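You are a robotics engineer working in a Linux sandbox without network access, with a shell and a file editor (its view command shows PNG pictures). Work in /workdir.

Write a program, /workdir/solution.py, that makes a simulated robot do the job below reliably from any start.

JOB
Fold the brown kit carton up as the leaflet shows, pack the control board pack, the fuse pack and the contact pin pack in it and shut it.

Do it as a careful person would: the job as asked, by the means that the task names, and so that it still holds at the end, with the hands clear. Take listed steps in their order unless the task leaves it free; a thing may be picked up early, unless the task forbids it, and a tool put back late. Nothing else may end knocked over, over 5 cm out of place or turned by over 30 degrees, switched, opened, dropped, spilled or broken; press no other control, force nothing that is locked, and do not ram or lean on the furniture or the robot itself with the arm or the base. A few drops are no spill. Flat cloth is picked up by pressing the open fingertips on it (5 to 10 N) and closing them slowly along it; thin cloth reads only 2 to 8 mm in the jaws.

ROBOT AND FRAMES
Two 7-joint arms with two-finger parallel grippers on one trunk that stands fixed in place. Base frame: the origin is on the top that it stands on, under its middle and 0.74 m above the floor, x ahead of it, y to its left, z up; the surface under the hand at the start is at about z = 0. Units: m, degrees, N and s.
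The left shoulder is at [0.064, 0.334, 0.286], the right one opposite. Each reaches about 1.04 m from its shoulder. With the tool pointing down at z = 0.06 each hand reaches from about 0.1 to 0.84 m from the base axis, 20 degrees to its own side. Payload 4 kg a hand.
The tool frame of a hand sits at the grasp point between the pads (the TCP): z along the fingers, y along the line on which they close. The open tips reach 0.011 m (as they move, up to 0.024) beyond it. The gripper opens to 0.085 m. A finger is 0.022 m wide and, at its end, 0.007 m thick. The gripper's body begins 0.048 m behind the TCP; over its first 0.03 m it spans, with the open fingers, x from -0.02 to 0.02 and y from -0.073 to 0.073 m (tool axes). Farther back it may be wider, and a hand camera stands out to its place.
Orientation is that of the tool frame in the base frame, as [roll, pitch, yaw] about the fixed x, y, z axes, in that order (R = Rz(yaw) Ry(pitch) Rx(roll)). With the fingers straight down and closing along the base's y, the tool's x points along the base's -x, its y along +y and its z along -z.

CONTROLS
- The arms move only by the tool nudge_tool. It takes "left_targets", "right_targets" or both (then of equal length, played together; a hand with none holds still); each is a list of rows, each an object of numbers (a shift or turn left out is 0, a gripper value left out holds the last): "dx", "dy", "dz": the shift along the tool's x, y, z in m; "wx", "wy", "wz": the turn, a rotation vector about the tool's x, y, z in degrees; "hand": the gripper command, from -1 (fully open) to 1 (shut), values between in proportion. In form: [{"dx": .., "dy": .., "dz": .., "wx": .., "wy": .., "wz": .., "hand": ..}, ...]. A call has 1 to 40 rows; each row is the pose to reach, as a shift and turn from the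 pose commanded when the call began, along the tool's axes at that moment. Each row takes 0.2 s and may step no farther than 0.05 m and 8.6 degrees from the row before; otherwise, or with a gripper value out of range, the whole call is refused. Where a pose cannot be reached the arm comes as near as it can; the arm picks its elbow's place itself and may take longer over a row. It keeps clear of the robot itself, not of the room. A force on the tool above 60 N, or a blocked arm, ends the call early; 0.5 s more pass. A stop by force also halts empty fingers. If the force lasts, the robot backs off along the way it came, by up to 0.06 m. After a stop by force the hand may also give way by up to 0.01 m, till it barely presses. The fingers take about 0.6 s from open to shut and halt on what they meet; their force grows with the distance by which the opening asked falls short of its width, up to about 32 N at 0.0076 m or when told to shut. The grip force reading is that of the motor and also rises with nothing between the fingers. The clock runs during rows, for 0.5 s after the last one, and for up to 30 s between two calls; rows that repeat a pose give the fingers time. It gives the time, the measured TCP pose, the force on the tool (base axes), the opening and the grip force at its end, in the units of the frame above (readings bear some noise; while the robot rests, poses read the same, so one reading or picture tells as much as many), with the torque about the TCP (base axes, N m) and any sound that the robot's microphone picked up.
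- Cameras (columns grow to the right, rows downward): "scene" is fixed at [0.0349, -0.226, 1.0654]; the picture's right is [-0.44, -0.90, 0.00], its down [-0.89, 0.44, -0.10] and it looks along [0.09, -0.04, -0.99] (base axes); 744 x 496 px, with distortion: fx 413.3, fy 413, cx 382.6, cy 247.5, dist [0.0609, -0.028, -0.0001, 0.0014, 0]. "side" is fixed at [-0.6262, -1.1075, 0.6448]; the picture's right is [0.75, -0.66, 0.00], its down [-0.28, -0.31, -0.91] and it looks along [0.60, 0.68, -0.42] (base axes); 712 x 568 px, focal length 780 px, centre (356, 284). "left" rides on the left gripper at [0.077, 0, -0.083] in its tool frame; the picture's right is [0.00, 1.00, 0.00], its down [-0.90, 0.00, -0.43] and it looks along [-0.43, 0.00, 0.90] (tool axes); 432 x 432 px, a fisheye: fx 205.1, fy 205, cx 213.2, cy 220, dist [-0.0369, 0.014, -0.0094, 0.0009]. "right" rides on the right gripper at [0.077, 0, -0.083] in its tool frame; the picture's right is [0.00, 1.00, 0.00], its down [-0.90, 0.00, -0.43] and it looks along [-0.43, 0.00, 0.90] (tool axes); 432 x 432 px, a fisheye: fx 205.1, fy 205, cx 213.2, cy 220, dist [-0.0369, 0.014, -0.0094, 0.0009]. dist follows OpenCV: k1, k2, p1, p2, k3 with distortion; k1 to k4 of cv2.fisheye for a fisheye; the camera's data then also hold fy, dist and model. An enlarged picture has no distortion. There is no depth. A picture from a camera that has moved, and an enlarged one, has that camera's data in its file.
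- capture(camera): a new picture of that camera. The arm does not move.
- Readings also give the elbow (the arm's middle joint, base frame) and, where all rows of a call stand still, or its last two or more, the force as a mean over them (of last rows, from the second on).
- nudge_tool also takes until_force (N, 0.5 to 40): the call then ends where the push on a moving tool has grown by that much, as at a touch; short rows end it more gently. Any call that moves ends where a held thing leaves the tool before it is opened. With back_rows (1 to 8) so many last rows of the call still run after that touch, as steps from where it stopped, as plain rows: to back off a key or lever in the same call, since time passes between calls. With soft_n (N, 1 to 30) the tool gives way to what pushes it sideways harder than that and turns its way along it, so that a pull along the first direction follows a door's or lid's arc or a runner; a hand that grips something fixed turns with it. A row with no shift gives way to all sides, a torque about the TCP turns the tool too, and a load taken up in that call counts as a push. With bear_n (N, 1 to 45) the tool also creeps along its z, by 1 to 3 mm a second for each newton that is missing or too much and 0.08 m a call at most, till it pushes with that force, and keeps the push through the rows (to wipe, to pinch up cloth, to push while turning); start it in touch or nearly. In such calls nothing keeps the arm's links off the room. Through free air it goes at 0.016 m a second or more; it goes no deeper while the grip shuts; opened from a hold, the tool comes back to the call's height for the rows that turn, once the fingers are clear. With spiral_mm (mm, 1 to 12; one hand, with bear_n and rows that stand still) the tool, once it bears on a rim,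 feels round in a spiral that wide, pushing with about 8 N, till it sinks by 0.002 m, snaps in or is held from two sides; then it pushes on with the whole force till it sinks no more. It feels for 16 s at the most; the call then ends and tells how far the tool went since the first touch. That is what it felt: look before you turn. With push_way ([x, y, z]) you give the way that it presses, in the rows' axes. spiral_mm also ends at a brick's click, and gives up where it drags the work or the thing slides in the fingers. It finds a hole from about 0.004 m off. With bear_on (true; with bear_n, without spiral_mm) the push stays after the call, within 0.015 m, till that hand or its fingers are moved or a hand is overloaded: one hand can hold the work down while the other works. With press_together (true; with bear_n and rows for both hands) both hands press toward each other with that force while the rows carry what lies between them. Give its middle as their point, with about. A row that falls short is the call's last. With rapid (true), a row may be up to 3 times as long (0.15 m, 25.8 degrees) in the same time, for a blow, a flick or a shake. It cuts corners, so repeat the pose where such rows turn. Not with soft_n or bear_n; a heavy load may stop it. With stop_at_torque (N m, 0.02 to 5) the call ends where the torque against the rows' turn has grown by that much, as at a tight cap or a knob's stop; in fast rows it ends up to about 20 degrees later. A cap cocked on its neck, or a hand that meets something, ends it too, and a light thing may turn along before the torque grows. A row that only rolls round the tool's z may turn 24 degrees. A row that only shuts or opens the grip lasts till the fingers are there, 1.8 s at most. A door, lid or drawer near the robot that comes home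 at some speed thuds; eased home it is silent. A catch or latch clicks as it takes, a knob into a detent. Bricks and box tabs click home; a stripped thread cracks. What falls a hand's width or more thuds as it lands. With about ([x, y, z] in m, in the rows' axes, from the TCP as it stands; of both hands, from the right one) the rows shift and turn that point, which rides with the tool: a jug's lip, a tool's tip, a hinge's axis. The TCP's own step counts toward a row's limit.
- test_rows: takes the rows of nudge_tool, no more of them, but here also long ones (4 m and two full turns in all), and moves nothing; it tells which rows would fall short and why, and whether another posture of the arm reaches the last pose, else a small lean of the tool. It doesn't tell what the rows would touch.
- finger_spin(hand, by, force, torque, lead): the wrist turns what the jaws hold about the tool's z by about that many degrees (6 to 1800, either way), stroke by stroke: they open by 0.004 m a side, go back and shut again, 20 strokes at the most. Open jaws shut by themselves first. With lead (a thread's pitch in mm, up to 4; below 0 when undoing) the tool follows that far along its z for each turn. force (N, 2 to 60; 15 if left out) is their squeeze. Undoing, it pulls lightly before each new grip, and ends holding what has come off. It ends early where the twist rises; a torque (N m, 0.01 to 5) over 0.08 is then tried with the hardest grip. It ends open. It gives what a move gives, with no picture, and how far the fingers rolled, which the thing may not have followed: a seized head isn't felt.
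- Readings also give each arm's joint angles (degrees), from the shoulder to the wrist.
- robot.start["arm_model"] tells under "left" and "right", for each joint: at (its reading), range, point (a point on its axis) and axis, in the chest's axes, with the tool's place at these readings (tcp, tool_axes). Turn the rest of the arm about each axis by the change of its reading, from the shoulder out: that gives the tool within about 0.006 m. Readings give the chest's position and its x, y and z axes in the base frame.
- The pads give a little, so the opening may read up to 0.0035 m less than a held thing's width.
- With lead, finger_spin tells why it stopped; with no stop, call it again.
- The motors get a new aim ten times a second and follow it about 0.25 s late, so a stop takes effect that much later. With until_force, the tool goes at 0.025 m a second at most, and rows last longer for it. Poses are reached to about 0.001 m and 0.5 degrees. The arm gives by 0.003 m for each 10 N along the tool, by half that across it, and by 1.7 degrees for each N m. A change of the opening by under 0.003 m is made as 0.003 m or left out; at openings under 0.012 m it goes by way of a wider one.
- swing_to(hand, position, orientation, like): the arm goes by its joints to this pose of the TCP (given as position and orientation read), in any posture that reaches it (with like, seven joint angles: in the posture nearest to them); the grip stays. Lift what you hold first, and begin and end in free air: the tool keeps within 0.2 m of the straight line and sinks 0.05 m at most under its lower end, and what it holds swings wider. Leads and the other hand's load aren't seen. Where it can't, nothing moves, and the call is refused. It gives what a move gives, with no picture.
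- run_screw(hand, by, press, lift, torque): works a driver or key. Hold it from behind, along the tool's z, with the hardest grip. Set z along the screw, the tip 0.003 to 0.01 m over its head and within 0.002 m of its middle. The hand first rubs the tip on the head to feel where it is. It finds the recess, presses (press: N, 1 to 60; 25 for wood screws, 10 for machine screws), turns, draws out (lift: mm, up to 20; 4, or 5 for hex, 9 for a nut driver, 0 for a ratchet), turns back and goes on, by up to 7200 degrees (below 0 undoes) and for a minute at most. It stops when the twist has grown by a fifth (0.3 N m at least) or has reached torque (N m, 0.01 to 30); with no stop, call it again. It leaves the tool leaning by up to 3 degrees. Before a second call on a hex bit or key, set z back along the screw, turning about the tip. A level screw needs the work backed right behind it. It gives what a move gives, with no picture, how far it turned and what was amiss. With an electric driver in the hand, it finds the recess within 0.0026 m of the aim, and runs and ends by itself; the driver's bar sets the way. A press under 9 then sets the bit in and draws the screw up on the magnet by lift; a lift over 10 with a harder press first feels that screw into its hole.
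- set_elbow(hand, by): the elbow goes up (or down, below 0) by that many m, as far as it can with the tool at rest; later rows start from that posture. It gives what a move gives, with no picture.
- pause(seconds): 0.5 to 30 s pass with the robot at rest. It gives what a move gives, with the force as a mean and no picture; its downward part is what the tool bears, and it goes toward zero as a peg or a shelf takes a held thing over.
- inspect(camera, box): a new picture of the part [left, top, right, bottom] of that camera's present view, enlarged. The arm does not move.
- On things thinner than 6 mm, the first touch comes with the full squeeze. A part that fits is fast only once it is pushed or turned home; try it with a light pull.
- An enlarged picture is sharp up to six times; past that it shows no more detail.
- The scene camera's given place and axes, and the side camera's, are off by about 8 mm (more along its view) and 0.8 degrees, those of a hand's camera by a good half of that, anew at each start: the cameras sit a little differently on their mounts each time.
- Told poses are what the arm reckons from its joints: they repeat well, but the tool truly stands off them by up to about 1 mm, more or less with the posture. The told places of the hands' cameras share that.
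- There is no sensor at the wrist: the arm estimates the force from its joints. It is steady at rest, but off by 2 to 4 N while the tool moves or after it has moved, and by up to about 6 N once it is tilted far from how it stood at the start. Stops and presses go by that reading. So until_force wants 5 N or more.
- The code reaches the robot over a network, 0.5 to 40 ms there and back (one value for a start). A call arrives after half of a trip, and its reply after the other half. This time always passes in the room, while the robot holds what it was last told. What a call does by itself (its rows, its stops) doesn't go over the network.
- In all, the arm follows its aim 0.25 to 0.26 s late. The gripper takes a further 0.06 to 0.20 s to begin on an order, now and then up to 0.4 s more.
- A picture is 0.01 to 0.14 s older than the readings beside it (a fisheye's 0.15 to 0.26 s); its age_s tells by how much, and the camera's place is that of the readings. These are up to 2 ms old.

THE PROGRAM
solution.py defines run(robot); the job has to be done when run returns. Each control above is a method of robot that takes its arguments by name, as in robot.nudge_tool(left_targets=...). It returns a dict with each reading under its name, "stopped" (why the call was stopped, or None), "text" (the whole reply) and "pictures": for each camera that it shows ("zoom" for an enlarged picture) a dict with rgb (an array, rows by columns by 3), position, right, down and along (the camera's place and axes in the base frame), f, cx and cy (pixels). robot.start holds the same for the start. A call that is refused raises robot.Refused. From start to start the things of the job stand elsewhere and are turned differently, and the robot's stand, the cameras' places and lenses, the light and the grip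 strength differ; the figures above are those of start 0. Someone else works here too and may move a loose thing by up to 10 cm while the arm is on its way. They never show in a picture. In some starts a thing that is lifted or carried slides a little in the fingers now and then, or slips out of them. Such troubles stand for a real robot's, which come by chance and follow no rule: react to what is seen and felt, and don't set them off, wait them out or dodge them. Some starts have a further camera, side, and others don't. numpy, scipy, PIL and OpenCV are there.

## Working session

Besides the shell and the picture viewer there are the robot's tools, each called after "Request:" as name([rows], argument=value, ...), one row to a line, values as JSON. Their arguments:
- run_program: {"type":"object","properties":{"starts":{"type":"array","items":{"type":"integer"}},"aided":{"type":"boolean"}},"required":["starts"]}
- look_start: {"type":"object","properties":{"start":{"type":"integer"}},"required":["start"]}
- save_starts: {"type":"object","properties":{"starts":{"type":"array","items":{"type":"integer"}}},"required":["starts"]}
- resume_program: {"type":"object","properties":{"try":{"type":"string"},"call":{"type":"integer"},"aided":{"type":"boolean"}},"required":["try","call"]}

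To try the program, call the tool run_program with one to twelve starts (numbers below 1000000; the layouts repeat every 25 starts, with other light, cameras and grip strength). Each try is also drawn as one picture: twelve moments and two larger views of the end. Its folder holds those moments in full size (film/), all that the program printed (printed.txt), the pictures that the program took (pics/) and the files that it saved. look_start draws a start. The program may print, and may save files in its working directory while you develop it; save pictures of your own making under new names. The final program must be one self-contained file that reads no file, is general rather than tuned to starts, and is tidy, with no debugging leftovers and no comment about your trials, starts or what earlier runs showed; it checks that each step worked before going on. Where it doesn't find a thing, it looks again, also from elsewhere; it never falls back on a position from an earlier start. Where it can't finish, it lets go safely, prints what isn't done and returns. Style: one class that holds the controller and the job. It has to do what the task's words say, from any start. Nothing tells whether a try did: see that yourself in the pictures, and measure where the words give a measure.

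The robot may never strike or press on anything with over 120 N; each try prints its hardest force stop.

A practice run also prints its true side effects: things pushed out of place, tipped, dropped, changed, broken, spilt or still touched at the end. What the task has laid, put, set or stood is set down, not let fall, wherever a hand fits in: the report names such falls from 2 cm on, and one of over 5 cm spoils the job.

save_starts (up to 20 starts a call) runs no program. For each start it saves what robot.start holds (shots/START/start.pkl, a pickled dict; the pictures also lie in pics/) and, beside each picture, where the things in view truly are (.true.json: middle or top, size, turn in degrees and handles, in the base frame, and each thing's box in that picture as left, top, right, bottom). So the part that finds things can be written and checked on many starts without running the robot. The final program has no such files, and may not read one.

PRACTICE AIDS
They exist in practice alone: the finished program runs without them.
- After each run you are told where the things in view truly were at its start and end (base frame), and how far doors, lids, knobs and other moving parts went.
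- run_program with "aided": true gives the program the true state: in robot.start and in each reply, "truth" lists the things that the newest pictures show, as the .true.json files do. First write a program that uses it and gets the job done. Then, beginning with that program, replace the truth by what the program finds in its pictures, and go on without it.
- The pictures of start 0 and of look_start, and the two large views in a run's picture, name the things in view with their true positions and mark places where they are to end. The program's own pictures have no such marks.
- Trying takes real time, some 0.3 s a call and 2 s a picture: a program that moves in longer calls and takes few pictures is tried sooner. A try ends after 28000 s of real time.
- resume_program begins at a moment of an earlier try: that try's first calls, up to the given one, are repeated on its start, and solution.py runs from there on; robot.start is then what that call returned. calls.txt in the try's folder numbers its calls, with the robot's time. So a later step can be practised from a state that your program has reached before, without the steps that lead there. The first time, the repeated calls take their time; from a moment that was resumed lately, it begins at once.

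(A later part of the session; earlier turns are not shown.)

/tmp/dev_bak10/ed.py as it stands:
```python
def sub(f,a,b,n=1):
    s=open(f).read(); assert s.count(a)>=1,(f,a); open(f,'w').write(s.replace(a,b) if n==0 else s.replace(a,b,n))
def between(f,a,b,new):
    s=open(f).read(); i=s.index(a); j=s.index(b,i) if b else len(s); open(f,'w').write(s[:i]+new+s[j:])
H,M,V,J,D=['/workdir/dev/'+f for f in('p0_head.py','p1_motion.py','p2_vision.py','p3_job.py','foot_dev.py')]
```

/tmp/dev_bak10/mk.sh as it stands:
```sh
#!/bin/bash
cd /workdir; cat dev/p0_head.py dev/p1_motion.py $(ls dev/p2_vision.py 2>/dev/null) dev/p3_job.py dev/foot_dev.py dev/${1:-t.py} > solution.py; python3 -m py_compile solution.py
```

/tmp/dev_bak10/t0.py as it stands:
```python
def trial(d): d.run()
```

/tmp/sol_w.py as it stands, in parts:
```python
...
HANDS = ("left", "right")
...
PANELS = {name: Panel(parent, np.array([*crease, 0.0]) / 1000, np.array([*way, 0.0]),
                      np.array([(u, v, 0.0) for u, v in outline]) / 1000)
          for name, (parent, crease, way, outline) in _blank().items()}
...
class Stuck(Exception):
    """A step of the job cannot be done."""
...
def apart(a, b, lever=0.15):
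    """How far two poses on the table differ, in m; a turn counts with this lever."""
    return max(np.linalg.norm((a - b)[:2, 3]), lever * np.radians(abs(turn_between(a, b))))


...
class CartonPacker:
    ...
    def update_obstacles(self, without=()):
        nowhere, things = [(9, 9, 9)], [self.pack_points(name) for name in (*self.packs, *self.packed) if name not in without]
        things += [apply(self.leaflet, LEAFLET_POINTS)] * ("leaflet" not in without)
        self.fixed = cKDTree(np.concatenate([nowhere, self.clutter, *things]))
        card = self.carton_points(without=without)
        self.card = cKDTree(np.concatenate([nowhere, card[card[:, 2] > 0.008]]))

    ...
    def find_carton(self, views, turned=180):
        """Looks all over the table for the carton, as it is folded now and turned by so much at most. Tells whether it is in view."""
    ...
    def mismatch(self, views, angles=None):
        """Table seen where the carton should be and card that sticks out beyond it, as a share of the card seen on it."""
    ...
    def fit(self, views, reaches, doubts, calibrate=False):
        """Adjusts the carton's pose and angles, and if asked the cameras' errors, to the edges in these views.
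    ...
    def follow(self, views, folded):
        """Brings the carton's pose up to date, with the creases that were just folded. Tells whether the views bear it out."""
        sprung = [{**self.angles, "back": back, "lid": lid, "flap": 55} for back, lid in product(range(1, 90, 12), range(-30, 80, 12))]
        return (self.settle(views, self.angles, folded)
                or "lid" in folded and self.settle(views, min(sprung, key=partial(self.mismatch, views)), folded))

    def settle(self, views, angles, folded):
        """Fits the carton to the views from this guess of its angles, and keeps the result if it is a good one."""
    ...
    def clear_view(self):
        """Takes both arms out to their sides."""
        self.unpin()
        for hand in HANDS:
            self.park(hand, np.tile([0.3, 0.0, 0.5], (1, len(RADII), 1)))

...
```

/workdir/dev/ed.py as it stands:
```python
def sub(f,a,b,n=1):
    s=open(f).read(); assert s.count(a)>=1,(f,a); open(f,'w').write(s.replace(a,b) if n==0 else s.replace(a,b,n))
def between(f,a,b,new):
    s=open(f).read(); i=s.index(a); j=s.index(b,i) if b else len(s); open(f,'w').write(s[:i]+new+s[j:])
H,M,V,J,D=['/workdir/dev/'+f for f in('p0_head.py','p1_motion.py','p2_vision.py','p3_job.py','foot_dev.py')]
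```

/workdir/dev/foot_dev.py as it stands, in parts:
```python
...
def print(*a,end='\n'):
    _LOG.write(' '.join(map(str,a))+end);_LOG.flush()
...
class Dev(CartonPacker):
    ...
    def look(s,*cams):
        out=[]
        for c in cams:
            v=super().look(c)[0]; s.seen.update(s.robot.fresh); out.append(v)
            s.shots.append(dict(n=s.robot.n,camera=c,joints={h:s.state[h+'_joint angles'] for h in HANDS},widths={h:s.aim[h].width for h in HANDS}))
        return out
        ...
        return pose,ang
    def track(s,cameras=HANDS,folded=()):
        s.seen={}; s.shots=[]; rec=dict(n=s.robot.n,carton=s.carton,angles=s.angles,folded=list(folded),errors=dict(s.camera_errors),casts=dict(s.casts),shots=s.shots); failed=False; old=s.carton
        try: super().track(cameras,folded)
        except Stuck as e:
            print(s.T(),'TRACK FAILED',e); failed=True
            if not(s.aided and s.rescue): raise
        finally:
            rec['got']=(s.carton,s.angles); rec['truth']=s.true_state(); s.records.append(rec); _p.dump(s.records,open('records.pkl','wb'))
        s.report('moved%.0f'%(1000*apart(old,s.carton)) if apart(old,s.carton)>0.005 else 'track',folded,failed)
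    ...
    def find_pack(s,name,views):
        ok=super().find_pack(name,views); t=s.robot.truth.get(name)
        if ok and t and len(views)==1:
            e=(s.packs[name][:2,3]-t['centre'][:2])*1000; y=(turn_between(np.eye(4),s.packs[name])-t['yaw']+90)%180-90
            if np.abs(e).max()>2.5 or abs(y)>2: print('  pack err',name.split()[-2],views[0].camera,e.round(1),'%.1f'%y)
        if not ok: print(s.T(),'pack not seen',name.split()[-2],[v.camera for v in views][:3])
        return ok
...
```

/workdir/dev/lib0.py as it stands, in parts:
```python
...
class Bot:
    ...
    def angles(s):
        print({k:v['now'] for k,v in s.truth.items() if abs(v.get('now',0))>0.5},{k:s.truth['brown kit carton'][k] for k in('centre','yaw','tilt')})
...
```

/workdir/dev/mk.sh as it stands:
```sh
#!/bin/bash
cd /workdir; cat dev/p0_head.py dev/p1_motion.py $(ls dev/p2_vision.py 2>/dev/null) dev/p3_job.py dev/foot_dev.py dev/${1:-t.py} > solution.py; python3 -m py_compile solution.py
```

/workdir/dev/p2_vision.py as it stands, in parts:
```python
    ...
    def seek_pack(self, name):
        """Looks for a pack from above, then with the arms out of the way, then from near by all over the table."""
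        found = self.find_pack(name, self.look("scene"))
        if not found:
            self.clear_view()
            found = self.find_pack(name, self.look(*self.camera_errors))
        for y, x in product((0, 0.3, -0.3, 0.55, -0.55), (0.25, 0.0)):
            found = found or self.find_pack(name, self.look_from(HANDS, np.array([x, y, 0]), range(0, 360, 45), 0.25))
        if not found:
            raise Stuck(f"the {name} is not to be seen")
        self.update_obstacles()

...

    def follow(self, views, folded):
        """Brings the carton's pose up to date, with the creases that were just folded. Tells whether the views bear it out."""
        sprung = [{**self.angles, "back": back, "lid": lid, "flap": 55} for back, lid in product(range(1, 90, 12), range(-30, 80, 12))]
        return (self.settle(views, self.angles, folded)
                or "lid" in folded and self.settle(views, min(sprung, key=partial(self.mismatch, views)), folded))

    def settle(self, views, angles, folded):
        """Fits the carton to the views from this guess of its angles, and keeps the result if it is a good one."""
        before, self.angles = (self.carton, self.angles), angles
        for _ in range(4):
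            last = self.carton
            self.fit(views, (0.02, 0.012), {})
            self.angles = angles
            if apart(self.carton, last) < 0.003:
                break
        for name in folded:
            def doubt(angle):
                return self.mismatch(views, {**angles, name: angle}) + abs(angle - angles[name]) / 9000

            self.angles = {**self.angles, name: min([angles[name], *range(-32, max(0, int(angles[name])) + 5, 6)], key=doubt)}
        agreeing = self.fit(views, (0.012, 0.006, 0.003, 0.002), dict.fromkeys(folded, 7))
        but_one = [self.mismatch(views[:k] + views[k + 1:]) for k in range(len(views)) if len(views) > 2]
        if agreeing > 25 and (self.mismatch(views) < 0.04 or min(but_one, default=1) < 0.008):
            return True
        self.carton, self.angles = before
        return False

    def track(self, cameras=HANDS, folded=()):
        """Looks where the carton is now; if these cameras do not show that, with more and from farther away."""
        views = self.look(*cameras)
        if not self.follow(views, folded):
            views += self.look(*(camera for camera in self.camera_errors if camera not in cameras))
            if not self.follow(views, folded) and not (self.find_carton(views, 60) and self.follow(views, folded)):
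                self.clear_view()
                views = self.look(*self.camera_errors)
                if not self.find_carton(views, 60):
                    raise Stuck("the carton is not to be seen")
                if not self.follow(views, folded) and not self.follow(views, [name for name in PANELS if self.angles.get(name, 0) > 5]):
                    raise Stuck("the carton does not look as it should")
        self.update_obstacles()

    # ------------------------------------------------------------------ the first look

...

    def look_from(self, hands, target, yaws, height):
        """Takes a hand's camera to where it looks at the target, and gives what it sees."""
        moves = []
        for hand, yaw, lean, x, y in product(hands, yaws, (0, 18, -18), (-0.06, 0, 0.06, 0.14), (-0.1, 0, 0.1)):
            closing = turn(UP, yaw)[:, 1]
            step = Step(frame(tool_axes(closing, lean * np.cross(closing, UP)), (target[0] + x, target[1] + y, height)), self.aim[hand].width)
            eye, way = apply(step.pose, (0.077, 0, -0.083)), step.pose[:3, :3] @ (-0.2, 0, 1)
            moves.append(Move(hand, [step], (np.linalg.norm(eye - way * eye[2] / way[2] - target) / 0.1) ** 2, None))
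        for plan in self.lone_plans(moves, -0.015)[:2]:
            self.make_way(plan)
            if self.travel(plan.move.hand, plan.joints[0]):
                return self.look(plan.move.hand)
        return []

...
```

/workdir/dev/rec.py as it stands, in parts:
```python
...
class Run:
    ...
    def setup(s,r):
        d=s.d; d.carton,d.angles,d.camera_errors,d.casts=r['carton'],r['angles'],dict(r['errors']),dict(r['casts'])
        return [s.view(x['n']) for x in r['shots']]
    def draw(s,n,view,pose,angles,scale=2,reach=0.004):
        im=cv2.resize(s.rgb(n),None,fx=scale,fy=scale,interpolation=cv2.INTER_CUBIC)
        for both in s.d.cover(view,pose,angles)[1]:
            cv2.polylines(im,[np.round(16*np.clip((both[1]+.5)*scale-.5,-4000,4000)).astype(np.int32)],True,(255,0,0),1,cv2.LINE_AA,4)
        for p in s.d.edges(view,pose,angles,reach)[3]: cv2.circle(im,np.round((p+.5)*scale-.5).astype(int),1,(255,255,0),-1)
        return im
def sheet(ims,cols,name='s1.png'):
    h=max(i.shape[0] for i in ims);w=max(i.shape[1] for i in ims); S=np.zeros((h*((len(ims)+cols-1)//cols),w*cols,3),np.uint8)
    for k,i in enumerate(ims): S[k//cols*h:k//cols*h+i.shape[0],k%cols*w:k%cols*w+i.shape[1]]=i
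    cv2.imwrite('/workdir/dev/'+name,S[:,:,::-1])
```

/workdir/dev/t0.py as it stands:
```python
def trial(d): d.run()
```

```bash
cd /workdir/dev; cat > /tmp/e.py <<'EOF'
from ed import *
between(V,'    def follow(self, views, folded):','    def settle(','''    def follow(self, views, folded):
        """Brings the carton's pose up to date, with the creases that were just folded. Tells whether the views bear it out.

        Back wall and lid may have sprung to any angles, and either can make up for the other in a picture.
        """
        found = self.settle(views, self.angles, folded)
        if "lid" in folded:
            sprung = min(({**self.angles, "back": back, "lid": lid, "flap": 55} for back, lid in product(range(-1, 90, 8), range(-28, 80, 8))),
                         key=partial(self.mismatch, views))
            if not found or self.mismatch(views, sprung) < 0.6 * self.mismatch(views):
                return self.settle(views, sprung, folded) or found
        return found

''')
between(V,'    def track(self, cameras=HANDS','    # ------------------------------------------------------------------ the first look','''    def track(self, folded=()):
        """Looks where the carton is now; if the hands' cameras do not show that, with more and from farther away."""
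        views = self.look(*HANDS)
        if "lid" in folded:
            views += self.look_from_afar()
        if not self.follow(views, folded):
            views += self.look("scene")
            if not self.follow(views, folded) and not (self.find_carton(views, 60) and self.follow(views, folded)):
                views = self.look_from_afar()
                if not self.find_carton(views, 60):
                    raise Stuck("the carton is not to be seen")
                if not self.follow(views, folded) and not self.follow(views, [name for name in PANELS if self.angles.get(name, 0) > 5]):
                    raise Stuck("the carton does not look as it should")
        self.update_obstacles()

''')
sub(V,'''    def look_from(self, hands''','''    def look_from_afar(self):
        self.clear_view()
        return self.look(*self.camera_errors)

    def look_from(self, hands''')
sub(V,'''        found = self.find_pack(name, self.look("scene"))
        if not found:
            self.clear_view()
            found = self.find_pack(name, self.look(*self.camera_errors))
''','''        found = self.find_pack(name, self.look("scene")) or self.find_pack(name, self.look_from_afar())
''')
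sub(D,'def track(s,cameras=HANDS,folded=()):','def track(s,folded=()):')
sub(D,'super().track(cameras,folded)','super().track(folded)')
EOF
PYTHONPATH=. python3 /tmp/e.py; ./mk.sh t0.py; cat rec.py; export OMP_NUM_THREADS=1 OPENBLAS_NUM_THREADS=1
cat > /tmp/t5.py <<'EOF'
import sys; sys.path.insert(0,'/workdir/dev')
from rec import *
import time
for run in sys.argv[1:]:
    R=Run(run); d=R.d
    for r in R.records:
        if r['truth'][0] is None or 'lid' not in r['folded']: continue
        V=R.setup(r)
        if len(V)>=6: V=V[:2]+V[3:6]
        t=time.time(); ok=d.follow(V,r['folded']); pose,ang=r['truth']
        print(run,r['n'],len(V),ok,'%.1f'%(1000*apart(pose,d.carton)),{k:(round(d.angles[k]),round(ang.get(k,999))) for k in('back','lid')},'%.4f'%d.mismatch(V),'%.1fs'%(time.time()-t),flush=True)
EOF
python3 /tmp/t5.py 078_start29 078_start46 078_start26 078_start31 078_start32 078_start33 078_start38 2>&1 | tail -40
```

```text
import sys,time; sys.path.insert(0,'/workdir/dev')
from fake import *
np.set_printoptions(precision=2,suppress=True,linewidth=200)
class Run:
    def __init__(s,D):
        s.D=D=D if D[0]=='/' else '/workdir/runs/'+D
        calls=[int(l.split()[0]) for l in open(D+'/calls.txt') if l.split()[-1] in('capture','inspect')] if os.path.exists(D+'/calls.txt') else None
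        F=sorted([f[:-4] for f in glob.glob(D+'/pics/*.png') if not os.path.basename(f).startswith('000') and os.path.exists(f[:-4]+'.json')],key=lambda f:int(os.path.basename(f).split('_')[0]))
        s.file=dict(zip(calls,F)); s.calls=calls; s.records=pickle.load(open(D+'/records.pkl','rb')) if os.path.exists(D+'/records.pkl') else []
        s.d=CartonPacker(Fake(0)); s.d.look=None
    def view(s,n):
        f=s.file[n]; return s.d.view_of(f.split('_')[-1],load(f))
    def rgb(s,n): return load(s.file[n])['rgb']
    def setup(s,r):
        d=s.d; d.carton,d.angles,d.camera_errors,d.casts=r['carton'],r['angles'],dict(r['errors']),dict(r['casts'])
        return [s.view(x['n']) for x in r['shots']]
    def draw(s,n,view,pose,angles,scale=2,reach=0.004):
        im=cv2.resize(s.rgb(n),None,fx=scale,fy=scale,interpolation=cv2.INTER_CUBIC)
        for both in s.d.cover(view,pose,angles)[1]:
            cv2.polylines(im,[np.round(16*np.clip((both[1]+.5)*scale-.5,-4000,4000)).astype(np.int32)],True,(255,0,0),1,cv2.LINE_AA,4)
        for p in s.d.edges(view,pose,angles,reach)[3]: cv2.circle(im,np.round((p+.5)*scale-.5).astype(int),1,(255,255,0),-1)
        return im
def sheet(ims,cols,name='s1.png'):
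    h=max(i.shape[0] for i in ims);w=max(i.shape[1] for i in ims); S=np.zeros((h*((len(ims)+cols-1)//cols),w*cols,3),np.uint8)
    for k,i in enumerate(ims): S[k//cols*h:k//cols*h+i.shape[0],k%cols*w:k%cols*w+i.shape[1]]=i
    cv2.imwrite('/workdir/dev/'+name,S[:,:,::-1])
078_start29 655 5 False 14.7 {'back': (37, -1), 'lid': (-4, 39)} 0.1515 2.7s
078_start29 700 5 False 15.2 {'back': (37, -1), 'lid': (-4, 40)} 0.1495 2.6s
078_start29 744 2 True 0.9 {'back': (0, 0), 'lid': (42, 42)} 0.0006 1.0s
078_start29 763 2 True 1.7 {'back': (14, 13), 'lid': (44, 45)} 0.0007 1.1s
078_start29 798 3 True 0.9 {'back': (41, 43), 'lid': (23, 20)} 0.0086 1.5s
078_start29 932 2 True 2.4 {'back': (89, 88), 'lid': (89, 94)} 0.0024 1.1s
078_start26 561 3 True 1.3 {'back': (40, 38), 'lid': (-3, 999)} 0.0006 1.3s
078_start26 688 2 True 1.3 {'back': (89, 88), 'lid': (90, 94)} 0.0006 1.1s
078_start31 771 3 True 0.9 {'back': (34, 36), 'lid': (-15, 999)} 0.0199 1.2s
078_start31 907 2 True 2.1 {'back': (54, 999), 'lid': (19, 19)} 0.0022 1.1s
078_start31 1025 2 True 1.6 {'back': (89, 87), 'lid': (89, 91)} 0.0007 1.0s
078_start32 591 3 True 0.9 {'back': (40, 38), 'lid': (-2, 999)} 0.0006 1.2s
078_start32 727 2 True 1.4 {'back': (89, 88), 'lid': (90, 94)} 0.0006 1.1s
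078_start33 686 3 True 0.5 {'back': (39, 999), 'lid': (-3, 999)} 0.0178 1.2s
078_start33 848 2 True 0.8 {'back': (89, 88), 'lid': (90, 94)} 0.0007 1.1s
078_start38 641 3 True 1.8 {'back': (34, 36), 'lid': (-5, -13)} 0.0035 1.3s
078_start38 770 2 True 2.1 {'back': (87, 88), 'lid': (92, 94)} 0.0006 1.1s
```

```bash
cd /workdir/dev; cat > /tmp/e.py <<'EOF'
from ed import *
between(V,'    def follow(self, views, folded):','        for name in folded:\n            def doubt','''    def align(self, views, pose, angles):
        """Fits the carton's pose to the views, from this guess and with these angles. Gives the mismatch, the pose and the angles."""
        self.carton = pose
        for _ in range(4):
            last, self.angles = self.carton, angles
            self.fit(views, (0.02, 0.012), {})
            if apart(self.carton, last) < 0.003:
                break
        self.angles = angles
        return self.mismatch(views), self.carton, angles

    def follow(self, views, folded):
        """Brings the carton's pose up to date, with the creases that were just folded. Tells whether the views bear it out.

        Back wall and lid may have sprung to any angles, and in a picture the one can make up for the other.
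        """
        before = (self.carton, self.angles)
        mismatch, pose, angles = self.align(views, *before)
        if "lid" in folded:
            sprung = [{**angles, "back": back, "lid": lid, "flap": 55} for back, lid in product(range(-1, 90, 8), range(-28, 80, 8))]
            guesses = [(0.6 * mismatch, pose, angles)]
            for self.carton in (before[0], pose):
                guesses.append(self.align(views, self.carton, min(sprung, key=partial(self.mismatch, views))))
            _, self.carton, angles = min(guesses, key=lambda guess: guess[0])
            self.angles = angles
''')
EOF
PYTHONPATH=. python3 /tmp/e.py; ./mk.sh t0.py; export OMP_NUM_THREADS=1 OPENBLAS_NUM_THREADS=1
python3 /tmp/t5.py 078_start29 078_start46 078_start26 078_start31 078_start32 078_start33 078_start38 2>&1 | tail -40;  python3 /tmp/t5.py 078_start40 078_start42 078_start43 078_start50 078_start59 2>&1 | tail
```

```text
078_start29 655 5 False 14.7 {'back': (37, -1), 'lid': (-4, 39)} 0.1515 3.9s
078_start29 700 5 False 15.2 {'back': (37, -1), 'lid': (-4, 40)} 0.1495 3.9s
078_start29 744 2 True 1.0 {'back': (0, 0), 'lid': (42, 42)} 0.0006 1.6s
078_start29 763 2 True 1.8 {'back': (14, 13), 'lid': (44, 45)} 0.0007 1.7s
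078_start29 798 3 True 0.8 {'back': (44, 43), 'lid': (17, 20)} 0.0086 2.2s
078_start29 932 2 True 2.4 {'back': (89, 88), 'lid': (89, 94)} 0.0024 1.8s
078_start26 561 3 True 1.3 {'back': (46, 38), 'lid': (-11, 999)} 0.0006 2.4s
078_start26 688 2 True 1.3 {'back': (89, 88), 'lid': (90, 94)} 0.0006 1.8s
078_start31 771 3 True 0.9 {'back': (34, 36), 'lid': (-15, 999)} 0.0199 2.2s
078_start31 907 2 True 2.1 {'back': (54, 999), 'lid': (19, 19)} 0.0022 1.6s
078_start31 1025 2 True 1.6 {'back': (89, 87), 'lid': (89, 91)} 0.0007 1.7s
078_start32 591 3 True 0.9 {'back': (40, 38), 'lid': (-3, 999)} 0.0006 2.2s
078_start32 727 2 True 1.4 {'back': (89, 88), 'lid': (90, 94)} 0.0006 1.8s
078_start33 686 3 True 0.5 {'back': (39, 999), 'lid': (-3, 999)} 0.0178 2.3s
078_start33 848 2 True 0.8 {'back': (89, 88), 'lid': (90, 94)} 0.0007 1.8s
078_start38 641 3 True 1.8 {'back': (34, 36), 'lid': (-5, -13)} 0.0035 2.4s
078_start38 770 2 True 2.1 {'back': (87, 88), 'lid': (92, 94)} 0.0006 1.8s
078_start40 578 3 True 1.1 {'back': (39, 38), 'lid': (-3, 999)} 0.0040 2.3s
078_start40 708 2 True 1.5 {'back': (91, 88), 'lid': (87, 94)} 0.0007 1.8s
078_start42 528 3 True 2.9 {'back': (87, 38), 'lid': (22, 999)} 0.0038 2.3s
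078_start43 605 3 True 1.2 {'back': (32, 36), 'lid': (-10, 999)} 0.0028 2.2s
078_start43 736 2 True 0.8 {'back': (89, 87), 'lid': (89, 94)} 0.0007 1.7s
078_start50 805 3 True 1.4 {'back': (37, 38), 'lid': (11, 999)} 0.0008 2.2s
078_start50 999 2 True 0.3 {'back': (88, 88), 'lid': (90, 94)} 0.0006 1.8s
078_start59 547 3 True 1.3 {'back': (34, 36), 'lid': (-6, 999)} 0.0072 2.3s
078_start59 672 2 True 1.5 {'back': (87, 88), 'lid': (91, 94)} 0.0007 1.8s
```

```bash
cd /workdir/dev; export OMP_NUM_THREADS=1 OPENBLAS_NUM_THREADS=1
cat > /tmp/t6.py <<'EOF'
import sys; sys.path.insert(0,'/workdir/dev')
from rec import *
ims=[]
for run,n in (('078_start42',528),('078_start29',655)):
    R=Run(run); d=R.d
    r=[r for r in R.records if r['n']==n][0]; V=R.setup(r); pose,ang=r['truth']; A={**d.angles,**ang}; d.carton=pose
    print(run,{k:round(v) for k,v in A.items()})
    for x,v in zip(r['shots'],V):
        print(x['n'],v.camera,'%.4f'%d.mismatch([v],A),'%.4f'%d.mismatch([v],{**A,'back':87,'lid':22}))
        im=R.draw(x['n'],v,pose,A,1); ims.append(cv2.resize(im,(int(im.shape[1]*400/im.shape[0]),400)))
sheet(ims,3)
EOF
python3 /tmp/t6.py
```

```text
078_start42 {'floor': 0, 'front': 90, 'rim': 84, 'inner': 95, 'back': 38, 'lid': -4, 'flap': 53, 'far side': 89, 'far front ear': 91, 'far back ear': 84, 'far wing': 96, 'near side': 89, 'near front ear': 91, 'near back ear': 84, 'near wing': 90}
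530 left 0.0217 0.0054
532 right 0.0049 0.0056
538 right 0.0059 0.0069
078_start29 {'floor': 0, 'front': 89, 'rim': 89, 'inner': 90, 'back': -1, 'lid': 39, 'flap': 54, 'far side': 89, 'far front ear': 90, 'far back ear': 70, 'far wing': 90, 'near side': 89, 'near front ear': 90, 'near back ear': 70, 'near wing': 96}
657 left 0.1633 0.1407
659 right 0.2781 0.3248
661 scene 0.5862 0.0282
672 scene 0.0015 0.3980
674 left 0.0023 0.0501
676 right 0.0014 0.5666
```

View /workdir/dev/s1.png

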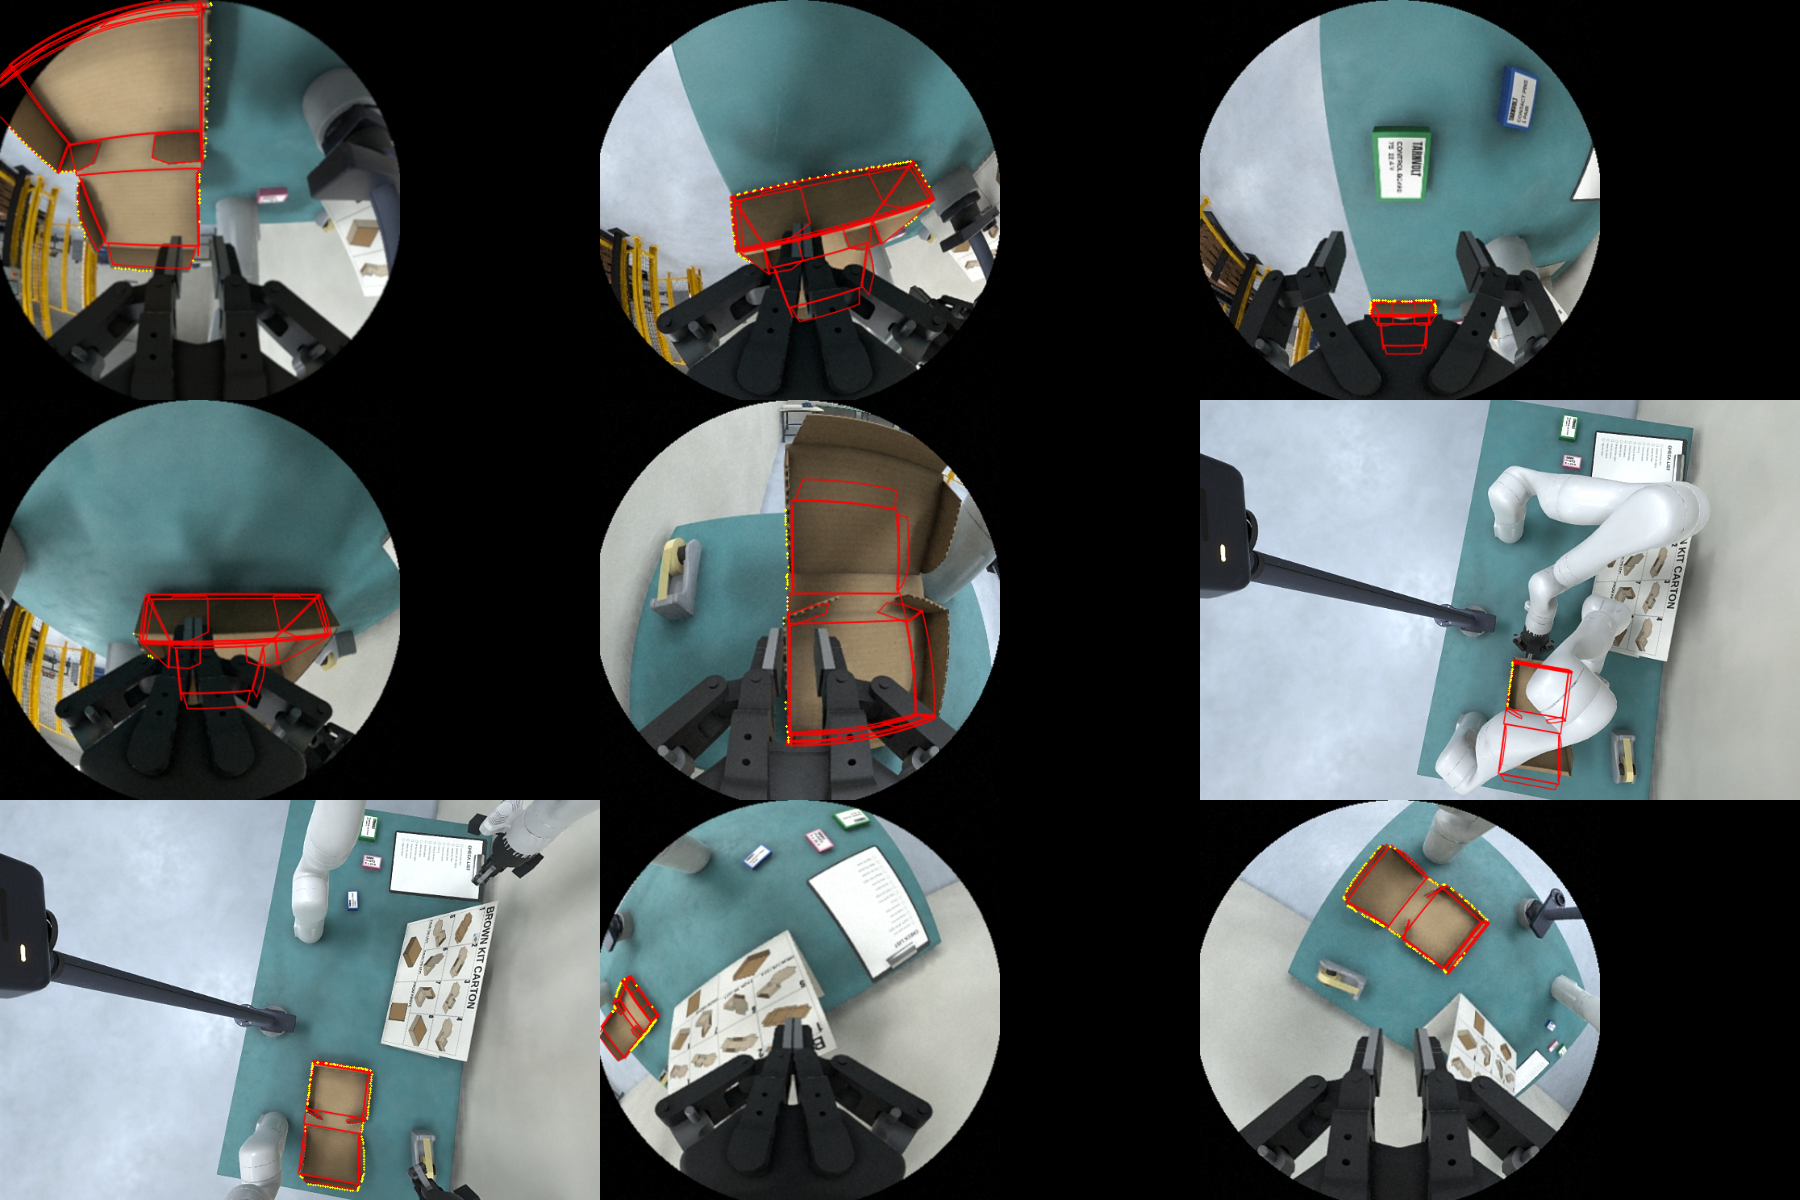

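```bash
cd /workdir/dev; cat > /tmp/e.py <<'EOF'
from ed import *
between(V,'    def follow(self, views, folded):','        for name in folded:\n            def doubt','''    def guess_lid(self, views):
        """Back wall and lid may have sprung to any angles, and in a picture the one can make up for the other."""
        before = self.carton
        mismatch, pose, angles = self.align(views, before, self.angles)
        sprung = [{**angles, "back": back, "lid": lid, "flap": 55} for back, lid in product(range(-1, 90, 8), range(-28, 80, 8))]
        guesses = [(0.6 * mismatch, pose, angles)]
        for start in (before, pose):
            self.carton = start
            guesses.append(self.align(views, start, min(sprung, key=partial(self.mismatch, views))))
        _, self.carton, self.angles = min(guesses, key=lambda guess: guess[0])

    def follow(self, views, folded):
        """Brings the carton's pose up to date, with the creases that were just folded. Tells whether the views bear it out."""
        before = (self.carton, self.angles)
        angles = self.align(views, *before)[2]
''')
between(V,'    def track(self, folded=())','    # ------------------------------------------------------------------ the first look','''    def track(self, folded=()):
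        """Looks where the carton is now; if the hands' cameras do not show that, with more and from farther away.

        How far an open lid stands up can only be seen from afar.
        """
        expected, views = self.angles, self.look(*HANDS)
        seen = self.follow(views, folded)
        if not seen:
            views += self.look("scene")
            seen = self.follow(views, folded) or self.find_carton(views, 60) and self.follow(views, folded)
        if not seen or "lid" in folded and self.angles["lid"] < 80:
            self.angles, views = expected, self.look_from_afar()
            if not seen and not self.find_carton(views, 60):
                raise Stuck("the carton is not to be seen")
            if "lid" in folded:
                self.guess_lid(views)
            if not self.follow(views, folded) and not self.follow(views, [name for name in PANELS if self.angles.get(name, 0) > 5]):
                raise Stuck("the carton does not look as it should")
        self.update_obstacles()

''')
EOF
PYTHONPATH=. python3 /tmp/e.py; ./mk.sh t0.py; export OMP_NUM_THREADS=1 OPENBLAS_NUM_THREADS=1
cat > /tmp/t5.py <<'EOF'
import sys; sys.path.insert(0,'/workdir/dev')
from rec import *
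import time
for run in sys.argv[1:]:
    R=Run(run); d=R.d
    for r in R.records:
        if r['truth'][0] is None or 'lid' not in r['folded'] : continue
        V=R.setup(r); t=time.time()
        if len(V)>=6 and [v.camera for v in V[3:6]]==['scene','left','right']:
            V=V[3:6]; d.find_carton(V,60); d.guess_lid(V)
        else: V=V[:2]
        ok=d.follow(V,r['folded']); pose,ang=r['truth']
        print(run,r['n'],len(V),ok,'%.1f'%(1000*apart(pose,d.carton)),{k:(round(d.angles[k]),round(ang.get(k,999))) for k in('back','lid')},'%.4f'%d.mismatch(V),'%.1fs'%(time.time()-t),flush=True)
EOF
python3 /tmp/t5.py 078_start29 078_start46 078_start26 078_start31 078_start32 078_start33 078_start38 078_start40 078_start42 078_start43 078_start50 078_start59 2>&1 | tail -40; sed -n '/def align/,/def track/p' p2_vision.py
```

```text
078_start29 655 3 True 3.5 {'back': (4, -1), 'lid': (34, 39)} 0.0005 3.2s
078_start29 700 3 True 2.7 {'back': (1, -1), 'lid': (38, 40)} 0.0005 3.2s
078_start29 744 2 True 1.5 {'back': (35, 0), 'lid': (-12, 42)} 0.0037 0.2s
078_start29 763 2 True 1.8 {'back': (40, 13), 'lid': (5, 45)} 0.0027 0.2s
078_start29 798 2 True 0.9 {'back': (44, 43), 'lid': (7, 20)} 0.0179 0.2s
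078_start29 932 2 True 2.4 {'back': (89, 88), 'lid': (89, 94)} 0.0024 0.4s
078_start26 561 2 True 1.3 {'back': (40, 38), 'lid': (-3, 999)} 0.0006 0.2s
078_start26 688 2 True 1.3 {'back': (89, 88), 'lid': (90, 94)} 0.0006 0.4s
078_start31 771 2 True 0.8 {'back': (37, 36), 'lid': (-4, 999)} 0.0227 0.2s
078_start31 907 2 False 2.1 {'back': (27, 999), 'lid': (-5, 19)} 0.2804 0.2s
078_start31 1025 2 True 1.6 {'back': (89, 87), 'lid': (89, 91)} 0.0007 0.4s
078_start32 591 2 True 0.9 {'back': (40, 38), 'lid': (-2, 999)} 0.0006 0.2s
078_start32 727 2 True 1.4 {'back': (89, 88), 'lid': (90, 94)} 0.0006 0.4s
078_start33 686 2 True 0.5 {'back': (39, 999), 'lid': (-3, 999)} 0.0200 0.2s
078_start33 848 2 True 0.8 {'back': (89, 88), 'lid': (90, 94)} 0.0007 0.4s
078_start38 641 2 True 1.8 {'back': (34, 36), 'lid': (-5, -13)} 0.0035 0.2s
078_start38 770 2 True 2.1 {'back': (87, 88), 'lid': (92, 94)} 0.0006 0.4s
078_start40 578 2 True 1.1 {'back': (39, 38), 'lid': (-3, 999)} 0.0040 0.2s
078_start40 708 2 True 1.5 {'back': (91, 88), 'lid': (87, 94)} 0.0007 0.4s
078_start42 528 2 True 2.9 {'back': (40, 38), 'lid': (-4, 999)} 0.0125 0.2s
078_start43 605 2 True 1.2 {'back': (32, 36), 'lid': (-10, 999)} 0.0028 0.2s
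078_start43 736 2 True 0.8 {'back': (89, 87), 'lid': (89, 94)} 0.0007 0.4s
078_start50 805 2 True 1.4 {'back': (39, 38), 'lid': (1, 999)} 0.0016 0.2s
078_start50 999 2 True 0.3 {'back': (88, 88), 'lid': (90, 94)} 0.0006 0.4s
078_start59 547 2 True 1.3 {'back': (34, 36), 'lid': (-6, 999)} 0.0073 0.2s
078_start59 672 2 True 1.5 {'back': (87, 88), 'lid': (91, 94)} 0.0007 0.4s
    def align(self, views, pose, angles):
        """Fits the carton's pose to the views, from this guess and with these angles. Gives the mismatch, the pose and the angles."""
        self.carton = pose
        for _ in range(4):
            last, self.angles = self.carton, angles
            self.fit(views, (0.02, 0.012), {})
            if apart(self.carton, last) < 0.003:
                break
        self.angles = angles
        return self.mismatch(views), self.carton, angles

    def guess_lid(self, views):
        """Back wall and lid may have sprung to any angles, and in a picture the one can make up for the other."""
        before = self.carton
        mismatch, pose, angles = self.align(views, before, self.angles)
        sprung = [{**angles, "back": back, "lid": lid, "flap": 55} for back, lid in product(range(-1, 90, 8), range(-28, 80, 8))]
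        guesses = [(0.6 * mismatch, pose, angles)]
        for start in (before, pose):
            self.carton = start
            guesses.append(self.align(views, start, min(sprung, key=partial(self.mismatch, views))))
        _, self.carton, self.angles = min(guesses, key=lambda guess: guess[0])

    def follow(self, views, folded):
        """Brings the carton's pose up to date, with the creases that were just folded. Tells whether the views bear it out."""
        before = (self.carton, self.angles)
        angles = self.align(views, *before)[2]
        for name in folded:
            def doubt(angle):
                return self.mismatch(views, {**angles, name: angle}) + abs(angle - angles[name]) / 9000

            self.angles = {**self.angles, name: min([angles[name], *range(-32, max(0, int(angles[name])) + 5, 6)], key=doubt)}
        agreeing = self.fit(views, (0.012, 0.006, 0.003, 0.002), dict.fromkeys(folded, 7))
        but_one = [self.mismatch(views[:k] + views[k + 1:]) for k in range(len(views)) if len(views) > 2]
        if agreeing > 25 and (self.mismatch(views) < 0.04 or min(but_one, default=1) < 0.008):
            return True
        self.carton, self.angles = before
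        return False

    def track(self, folded=()):
```

```bash
cd /workdir/dev; export OMP_NUM_THREADS=1 OPENBLAS_NUM_THREADS=1; cp ../solution.py /tmp/sol_079.py; (SOL=/tmp/sol_079.py python3 fake.py '[1,2,4,5,6,7,9,11,12,13,14,15,16,18,19,21,22,23,24]' > /tmp/fake_all.txt 2>&1 &)
```

```text
(no output)
```

Request:
run_program(starts=[60,85,70,95,92,71,81,79,55,64,66,73], aided=true)

```text
start 60: the program ran to its end; ended at 186 s after 93 calls; force stops 1, the hardest at 68 N; side effects: kit leaflet is still touched; picture: runs/079_start60/film.png
truly, at the start (base frame, m): brown kit carton middle [0.034, -0.142, 0.002], turned -177.0 degrees; control board pack middle [0.175, -0.568, 0.01], turned 13.0 degrees; brown kit carton inside top [0.034, -0.144, 0.003], turned -177.0 degrees; fuse pack middle [-0.006, -0.602, 0.009], turned -30.0 degrees; contact pin pack middle [0.001, 0.183, 0.009], turned -53.0 degrees; leaflet middle [0.33, -0.131, 0.133], turned -93.0 degrees; clipboard middle [0.36, 0.23, 0.009], turned -87.0 degrees; tape dispenser middle [0.43, -0.73, 0.036], turned -80.0 degrees; brown kit carton left front ear middle [0.144, -0.034, 0.002], turned to -0.0 degrees (shut 90.0, open 0.0); brown kit carton left side middle [0.149, -0.136, 0.002], turned to 0.0 degrees (shut 90.0, open 0.0); brown kit carton left lid wing middle [0.148, -0.336, 0.002], turned to 0.0 degrees (shut 90.0, open 0.0); brown kit carton left back ear middle [0.154, -0.236, 0.002], turned to 0.0 degrees (shut 90.0, open 0.0)
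truly, at the end (base frame, m): brown kit carton middle [0.034, -0.142, 0.002], turned -177.0 degrees; control board pack middle [0.175, -0.568, 0.01], turned 13.0 degrees; brown kit carton inside top [0.034, -0.144, 0.003], turned -177.0 degrees; fuse pack middle [-0.006, -0.602, 0.009], turned -30.0 degrees; contact pin pack middle [0.001, 0.183, 0.009], turned -53.0 degrees; leaflet middle [0.398, -0.288, 0.143], turned -92.0 degrees; tape dispenser middle [0.43, -0.73, 0.036], turned -80.0 degrees; brown kit carton left side middle [0.149, -0.136, 0.002], turned to 0.0 degrees (shut 90.0, open 0.0); brown kit carton left back ear middle [0.154, -0.236, 0.002], turned to 0.0 degrees (shut 90.0, open 0.0); brown kit carton left front ear middle [0.144, -0.034, 0.002], turned to -0.0 degrees (shut 90.0, open 0.0); brown kit carton left lid wing middle [0.148, -0.336, 0.002], turned to 0.0 degrees (shut 90.0, open 0.0)
truly, parts that move: brown kit carton left front ear turns from 90 (shut) to 0 (open) degrees: -0 at the start, -0 to -0 on the way, -0 at the end; brown kit carton left side turns from 90 (shut) to 0 (open) degrees: 0 at the start, 0 to 0 on the way, 0 at the end; brown kit carton left lid wing turns from 90 (shut) to 0 (open) degrees: 0 at the start, 0 to 0 on the way, 0 at the end; brown kit carton left back ear turns from 90 (shut) to 0 (open) degrees: 0 at the start, 0 to 0 on the way, 0 at the end; brown kit carton wall top turns from 90 (shut) to 0 (open) degrees: -0 at the start, -0 to -0 on the way, -0 at the end; brown kit carton inner wall turns from 90 (shut) to 0 (open) degrees: 0 at the start, 0 to 0 on the way, 0 at the end; brown kit carton front wall turns from 90 (shut) to 0 (open) degrees: -0 at the start, -0 to -0 on the way, -0 at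 the end; brown kit carton right front ear turns from 90 (shut) to 0 (open) degrees: -0 at the start, -0 to -0 on the way, -0 at the end

start 85: the program ran to its end; ended at 149 s after 75 calls; force stops 1, the hardest at 65 N; side effects: kit leaflet is still touched; picture: runs/079_start85/film.png
truly, at the start (base frame, m): brown kit carton middle [0.034, -0.142, 0.002], turned -177.0 degrees; control board pack middle [0.175, -0.568, 0.01], turned 13.0 degrees; brown kit carton inside top [0.034, -0.144, 0.003], turned -177.0 degrees; fuse pack middle [-0.006, -0.602, 0.009], turned -30.0 degrees; contact pin pack middle [0.001, 0.183, 0.009], turned -53.0 degrees; leaflet middle [0.33, -0.131, 0.133], turned -93.0 degrees; tape dispenser middle [0.43, -0.73, 0.036], turned -80.0 degrees; brown kit carton left front ear middle [0.144, -0.034, 0.002], turned to -0.0 degrees (shut 90.0, open 0.0); clipboard middle [0.36, 0.23, 0.009], turned -87.0 degrees; brown kit carton left side middle [0.149, -0.136, 0.002], turned to 0.0 degrees (shut 90.0, open 0.0); brown kit carton left back ear middle [0.154, -0.236, 0.002], turned to 0.0 degrees (shut 90.0, open 0.0)
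truly, at the end (base frame, m): brown kit carton middle [0.034, -0.142, 0.002], turned -177.0 degrees; control board pack middle [0.175, -0.568, 0.01], turned 13.0 degrees; brown kit carton inside top [0.034, -0.144, 0.003], turned -177.0 degrees; fuse pack middle [-0.006, -0.602, 0.009], turned -30.0 degrees; contact pin pack middle [0.001, 0.183, 0.009], turned -53.0 degrees; leaflet middle [0.399, -0.292, 0.142], turned -93.0 degrees; tape dispenser middle [0.43, -0.73, 0.036], turned -80.0 degrees; brown kit carton left side middle [0.149, -0.136, 0.002], turned to 0.0 degrees (shut 90.0, open 0.0); brown kit carton left back ear middle [0.154, -0.236, 0.002], turned to 0.0 degrees (shut 90.0, open 0.0); brown kit carton left front ear middle [0.144, -0.034, 0.002], turned to -0.0 degrees (shut 90.0, open 0.0); brown kit carton left lid wing middle [0.148, -0.336, 0.002], turned to 0.0 degrees (shut 90.0, open 0.0)
truly, parts that move: brown kit carton left front ear turns from 90 (shut) to 0 (open) degrees: -0 at the start, -0 to -0 on the way, -0 at the end; brown kit carton left side turns from 90 (shut) to 0 (open) degrees: 0 at the start, 0 to 0 on the way, 0 at the end; brown kit carton left back ear turns from 90 (shut) to 0 (open) degrees: 0 at the start, 0 to 0 on the way, 0 at the end; brown kit carton wall top turns from 90 (shut) to 0 (open) degrees: -0 at the start, -0 to -0 on the way, -0 at the end; brown kit carton inner wall turns from 90 (shut) to 0 (open) degrees: 0 at the start, 0 to 0 on the way, 0 at the end; brown kit carton front wall turns from 90 (shut) to 0 (open) degrees: -0 at the start, -0 to -0 on the way, -0 at the end; brown kit carton back wall turns from 90 (shut) to 0 (open) degrees: -0 at the start, -0 to -0 on the way, -0 at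 the end; brown kit carton left lid wing turns from 90 (shut) to 0 (open) degrees: 0 at the start, 0 to 0 on the way, 0 at the end

start 70: the program ran to its end; ended at 147 s after 73 calls; force stops 1, the hardest at 60 N; side effects: kit leaflet is still touched; picture: runs/079_start70/film.png
truly, at the start (base frame, m): brown kit carton middle [0.087, -0.152, 0.002], turned 176.0 degrees; control board pack middle [0.275, -0.539, 0.01], turned -115.0 degrees; brown kit carton inside top [0.087, -0.153, 0.003], turned 176.0 degrees; fuse pack middle [0.118, -0.592, 0.009], turned -72.0 degrees; contact pin pack middle [0.071, 0.189, 0.009], turned -36.0 degrees; leaflet middle [0.349, -0.143, 0.133], turned -83.0 degrees; brown kit carton left front ear middle [0.209, -0.057, 0.002], turned to -0.0 degrees (shut 90.0, open 0.0); tape dispenser middle [0.48, -0.68, 0.036], turned -80.0 degrees; brown kit carton left side middle [0.203, -0.159, 0.002], turned to 0.0 degrees (shut 90.0, open 0.0); brown kit carton left lid wing middle [0.18, -0.357, 0.002], turned to 0.0 degrees (shut 90.0, open 0.0); brown kit carton left back ear middle [0.196, -0.259, 0.002], turned to 0.0 degrees (shut 90.0, open 0.0); brown kit carton front wall middle [0.093, -0.051, 0.002], turned to -0.0 degrees (shut 90.0, open 0.0); brown kit carton wall top middle [0.095, -0.024, 0.002], turned to -0.0 degrees (shut 90.0, open 0.0); brown kit carton inner wall middle [0.097, 0.003, 0.002], turned to 0.0 degrees (shut 90.0, open 0.0); brown kit carton lid flap middle [0.069, -0.438, 0.002], turned to 0.0 degrees (shut 90.0, open 0.0)
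truly, at the end (base frame, m): brown kit carton middle [0.087, -0.152, 0.002], turned 176.0 degrees; control board pack middle [0.275, -0.539, 0.01], turned -115.0 degrees; brown kit carton inside top [0.087, -0.153, 0.003], turned 176.0 degrees; fuse pack middle [0.118, -0.592, 0.009], turned -72.0 degrees; contact pin pack middle [0.071, 0.189, 0.009], turned -36.0 degrees; leaflet middle [0.446, -0.293, 0.142], turned -90.0 degrees; tape dispenser middle [0.48, -0.68, 0.036], turned -80.0 degrees; brown kit carton left front ear middle [0.209, -0.057, 0.002], turned to -0.0 degrees (shut 90.0, open 0.0); brown kit carton left side middle [0.203, -0.159, 0.002], turned to 0.0 degrees (shut 90.0, open 0.0); brown kit carton left back ear middle [0.196, -0.259, 0.002], turned to 0.0 degrees (shut 90.0, open 0.0); brown kit carton left lid wing middle [0.18, -0.357, 0.002], turned to 0.0 degrees (shut 90.0, open 0.0)
truly, parts that move: brown kit carton left front ear turns from 90 (shut) to 0 (open) degrees: -0 at the start, -0 to -0 on the way, -0 at the end; brown kit carton left side turns from 90 (shut) to 0 (open) degrees: 0 at the start, 0 to 0 on the way, 0 at the end; brown kit carton left lid wing turns from 90 (shut) to 0 (open) degrees: 0 at the start, 0 to 0 on the way, 0 at the end; brown kit carton left back ear turns from 90 (shut) to 0 (open) degrees: 0 at the start, 0 to 0 on the way, 0 at the end; brown kit carton front wall turns from 90 (shut) to 0 (open) degrees: -0 at the start, -0 to -0 on the way, -0 at the end; brown kit carton wall top turns from 90 (shut) to 0 (open) degrees: -0 at the start, -0 to -0 on the way, -0 at the end; brown kit carton inner wall turns from 90 (shut) to 0 (open) degrees: 0 at the start, 0 to 0 on the way, 0 at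 the end; brown kit carton lid flap turns from 90 (shut) to 0 (open) degrees: 0 at the start, 0 to 0 on the way, 0 at the end

start 95: the program ran to its end; ended at 1455 s after 953 calls; force stops 0; side effects: none; picture: runs/079_start95/film.png
truly, at the start (base frame, m): brown kit carton middle [0.087, -0.152, 0.002], turned 176.0 degrees; control board pack middle [0.275, -0.539, 0.01], turned -115.0 degrees; brown kit carton inside top [0.087, -0.154, 0.003], turned 176.0 degrees; fuse pack middle [0.118, -0.592, 0.009], turned -72.0 degrees; contact pin pack middle [0.071, 0.189, 0.009], turned -36.0 degrees; leaflet middle [0.349, -0.143, 0.133], turned -83.0 degrees; tape dispenser middle [0.48, -0.68, 0.036], turned -80.0 degrees; brown kit carton left front ear middle [0.209, -0.057, 0.002], turned to -0.0 degrees (shut 90.0, open 0.0); brown kit carton left lid wing middle [0.18, -0.357, 0.002], turned to 0.0 degrees (shut 90.0, open 0.0); brown kit carton left side middle [0.203, -0.159, 0.002], turned to 0.0 degrees (shut 90.0, open 0.0); brown kit carton left back ear middle [0.196, -0.259, 0.002], turned to 0.0 degrees (shut 90.0, open 0.0); brown kit carton wall top middle [0.095, -0.024, 0.002], turned to -0.0 degrees (shut 90.0, open 0.0); brown kit carton front wall middle [0.093, -0.051, 0.002], turned to -0.0 degrees (shut 90.0, open 0.0); brown kit carton inner wall middle [0.097, 0.003, 0.002], turned to 0.0 degrees (shut 90.0, open 0.0); brown kit carton lid flap middle [0.069, -0.439, 0.002], turned to 0.0 degrees (shut 90.0, open 0.0)
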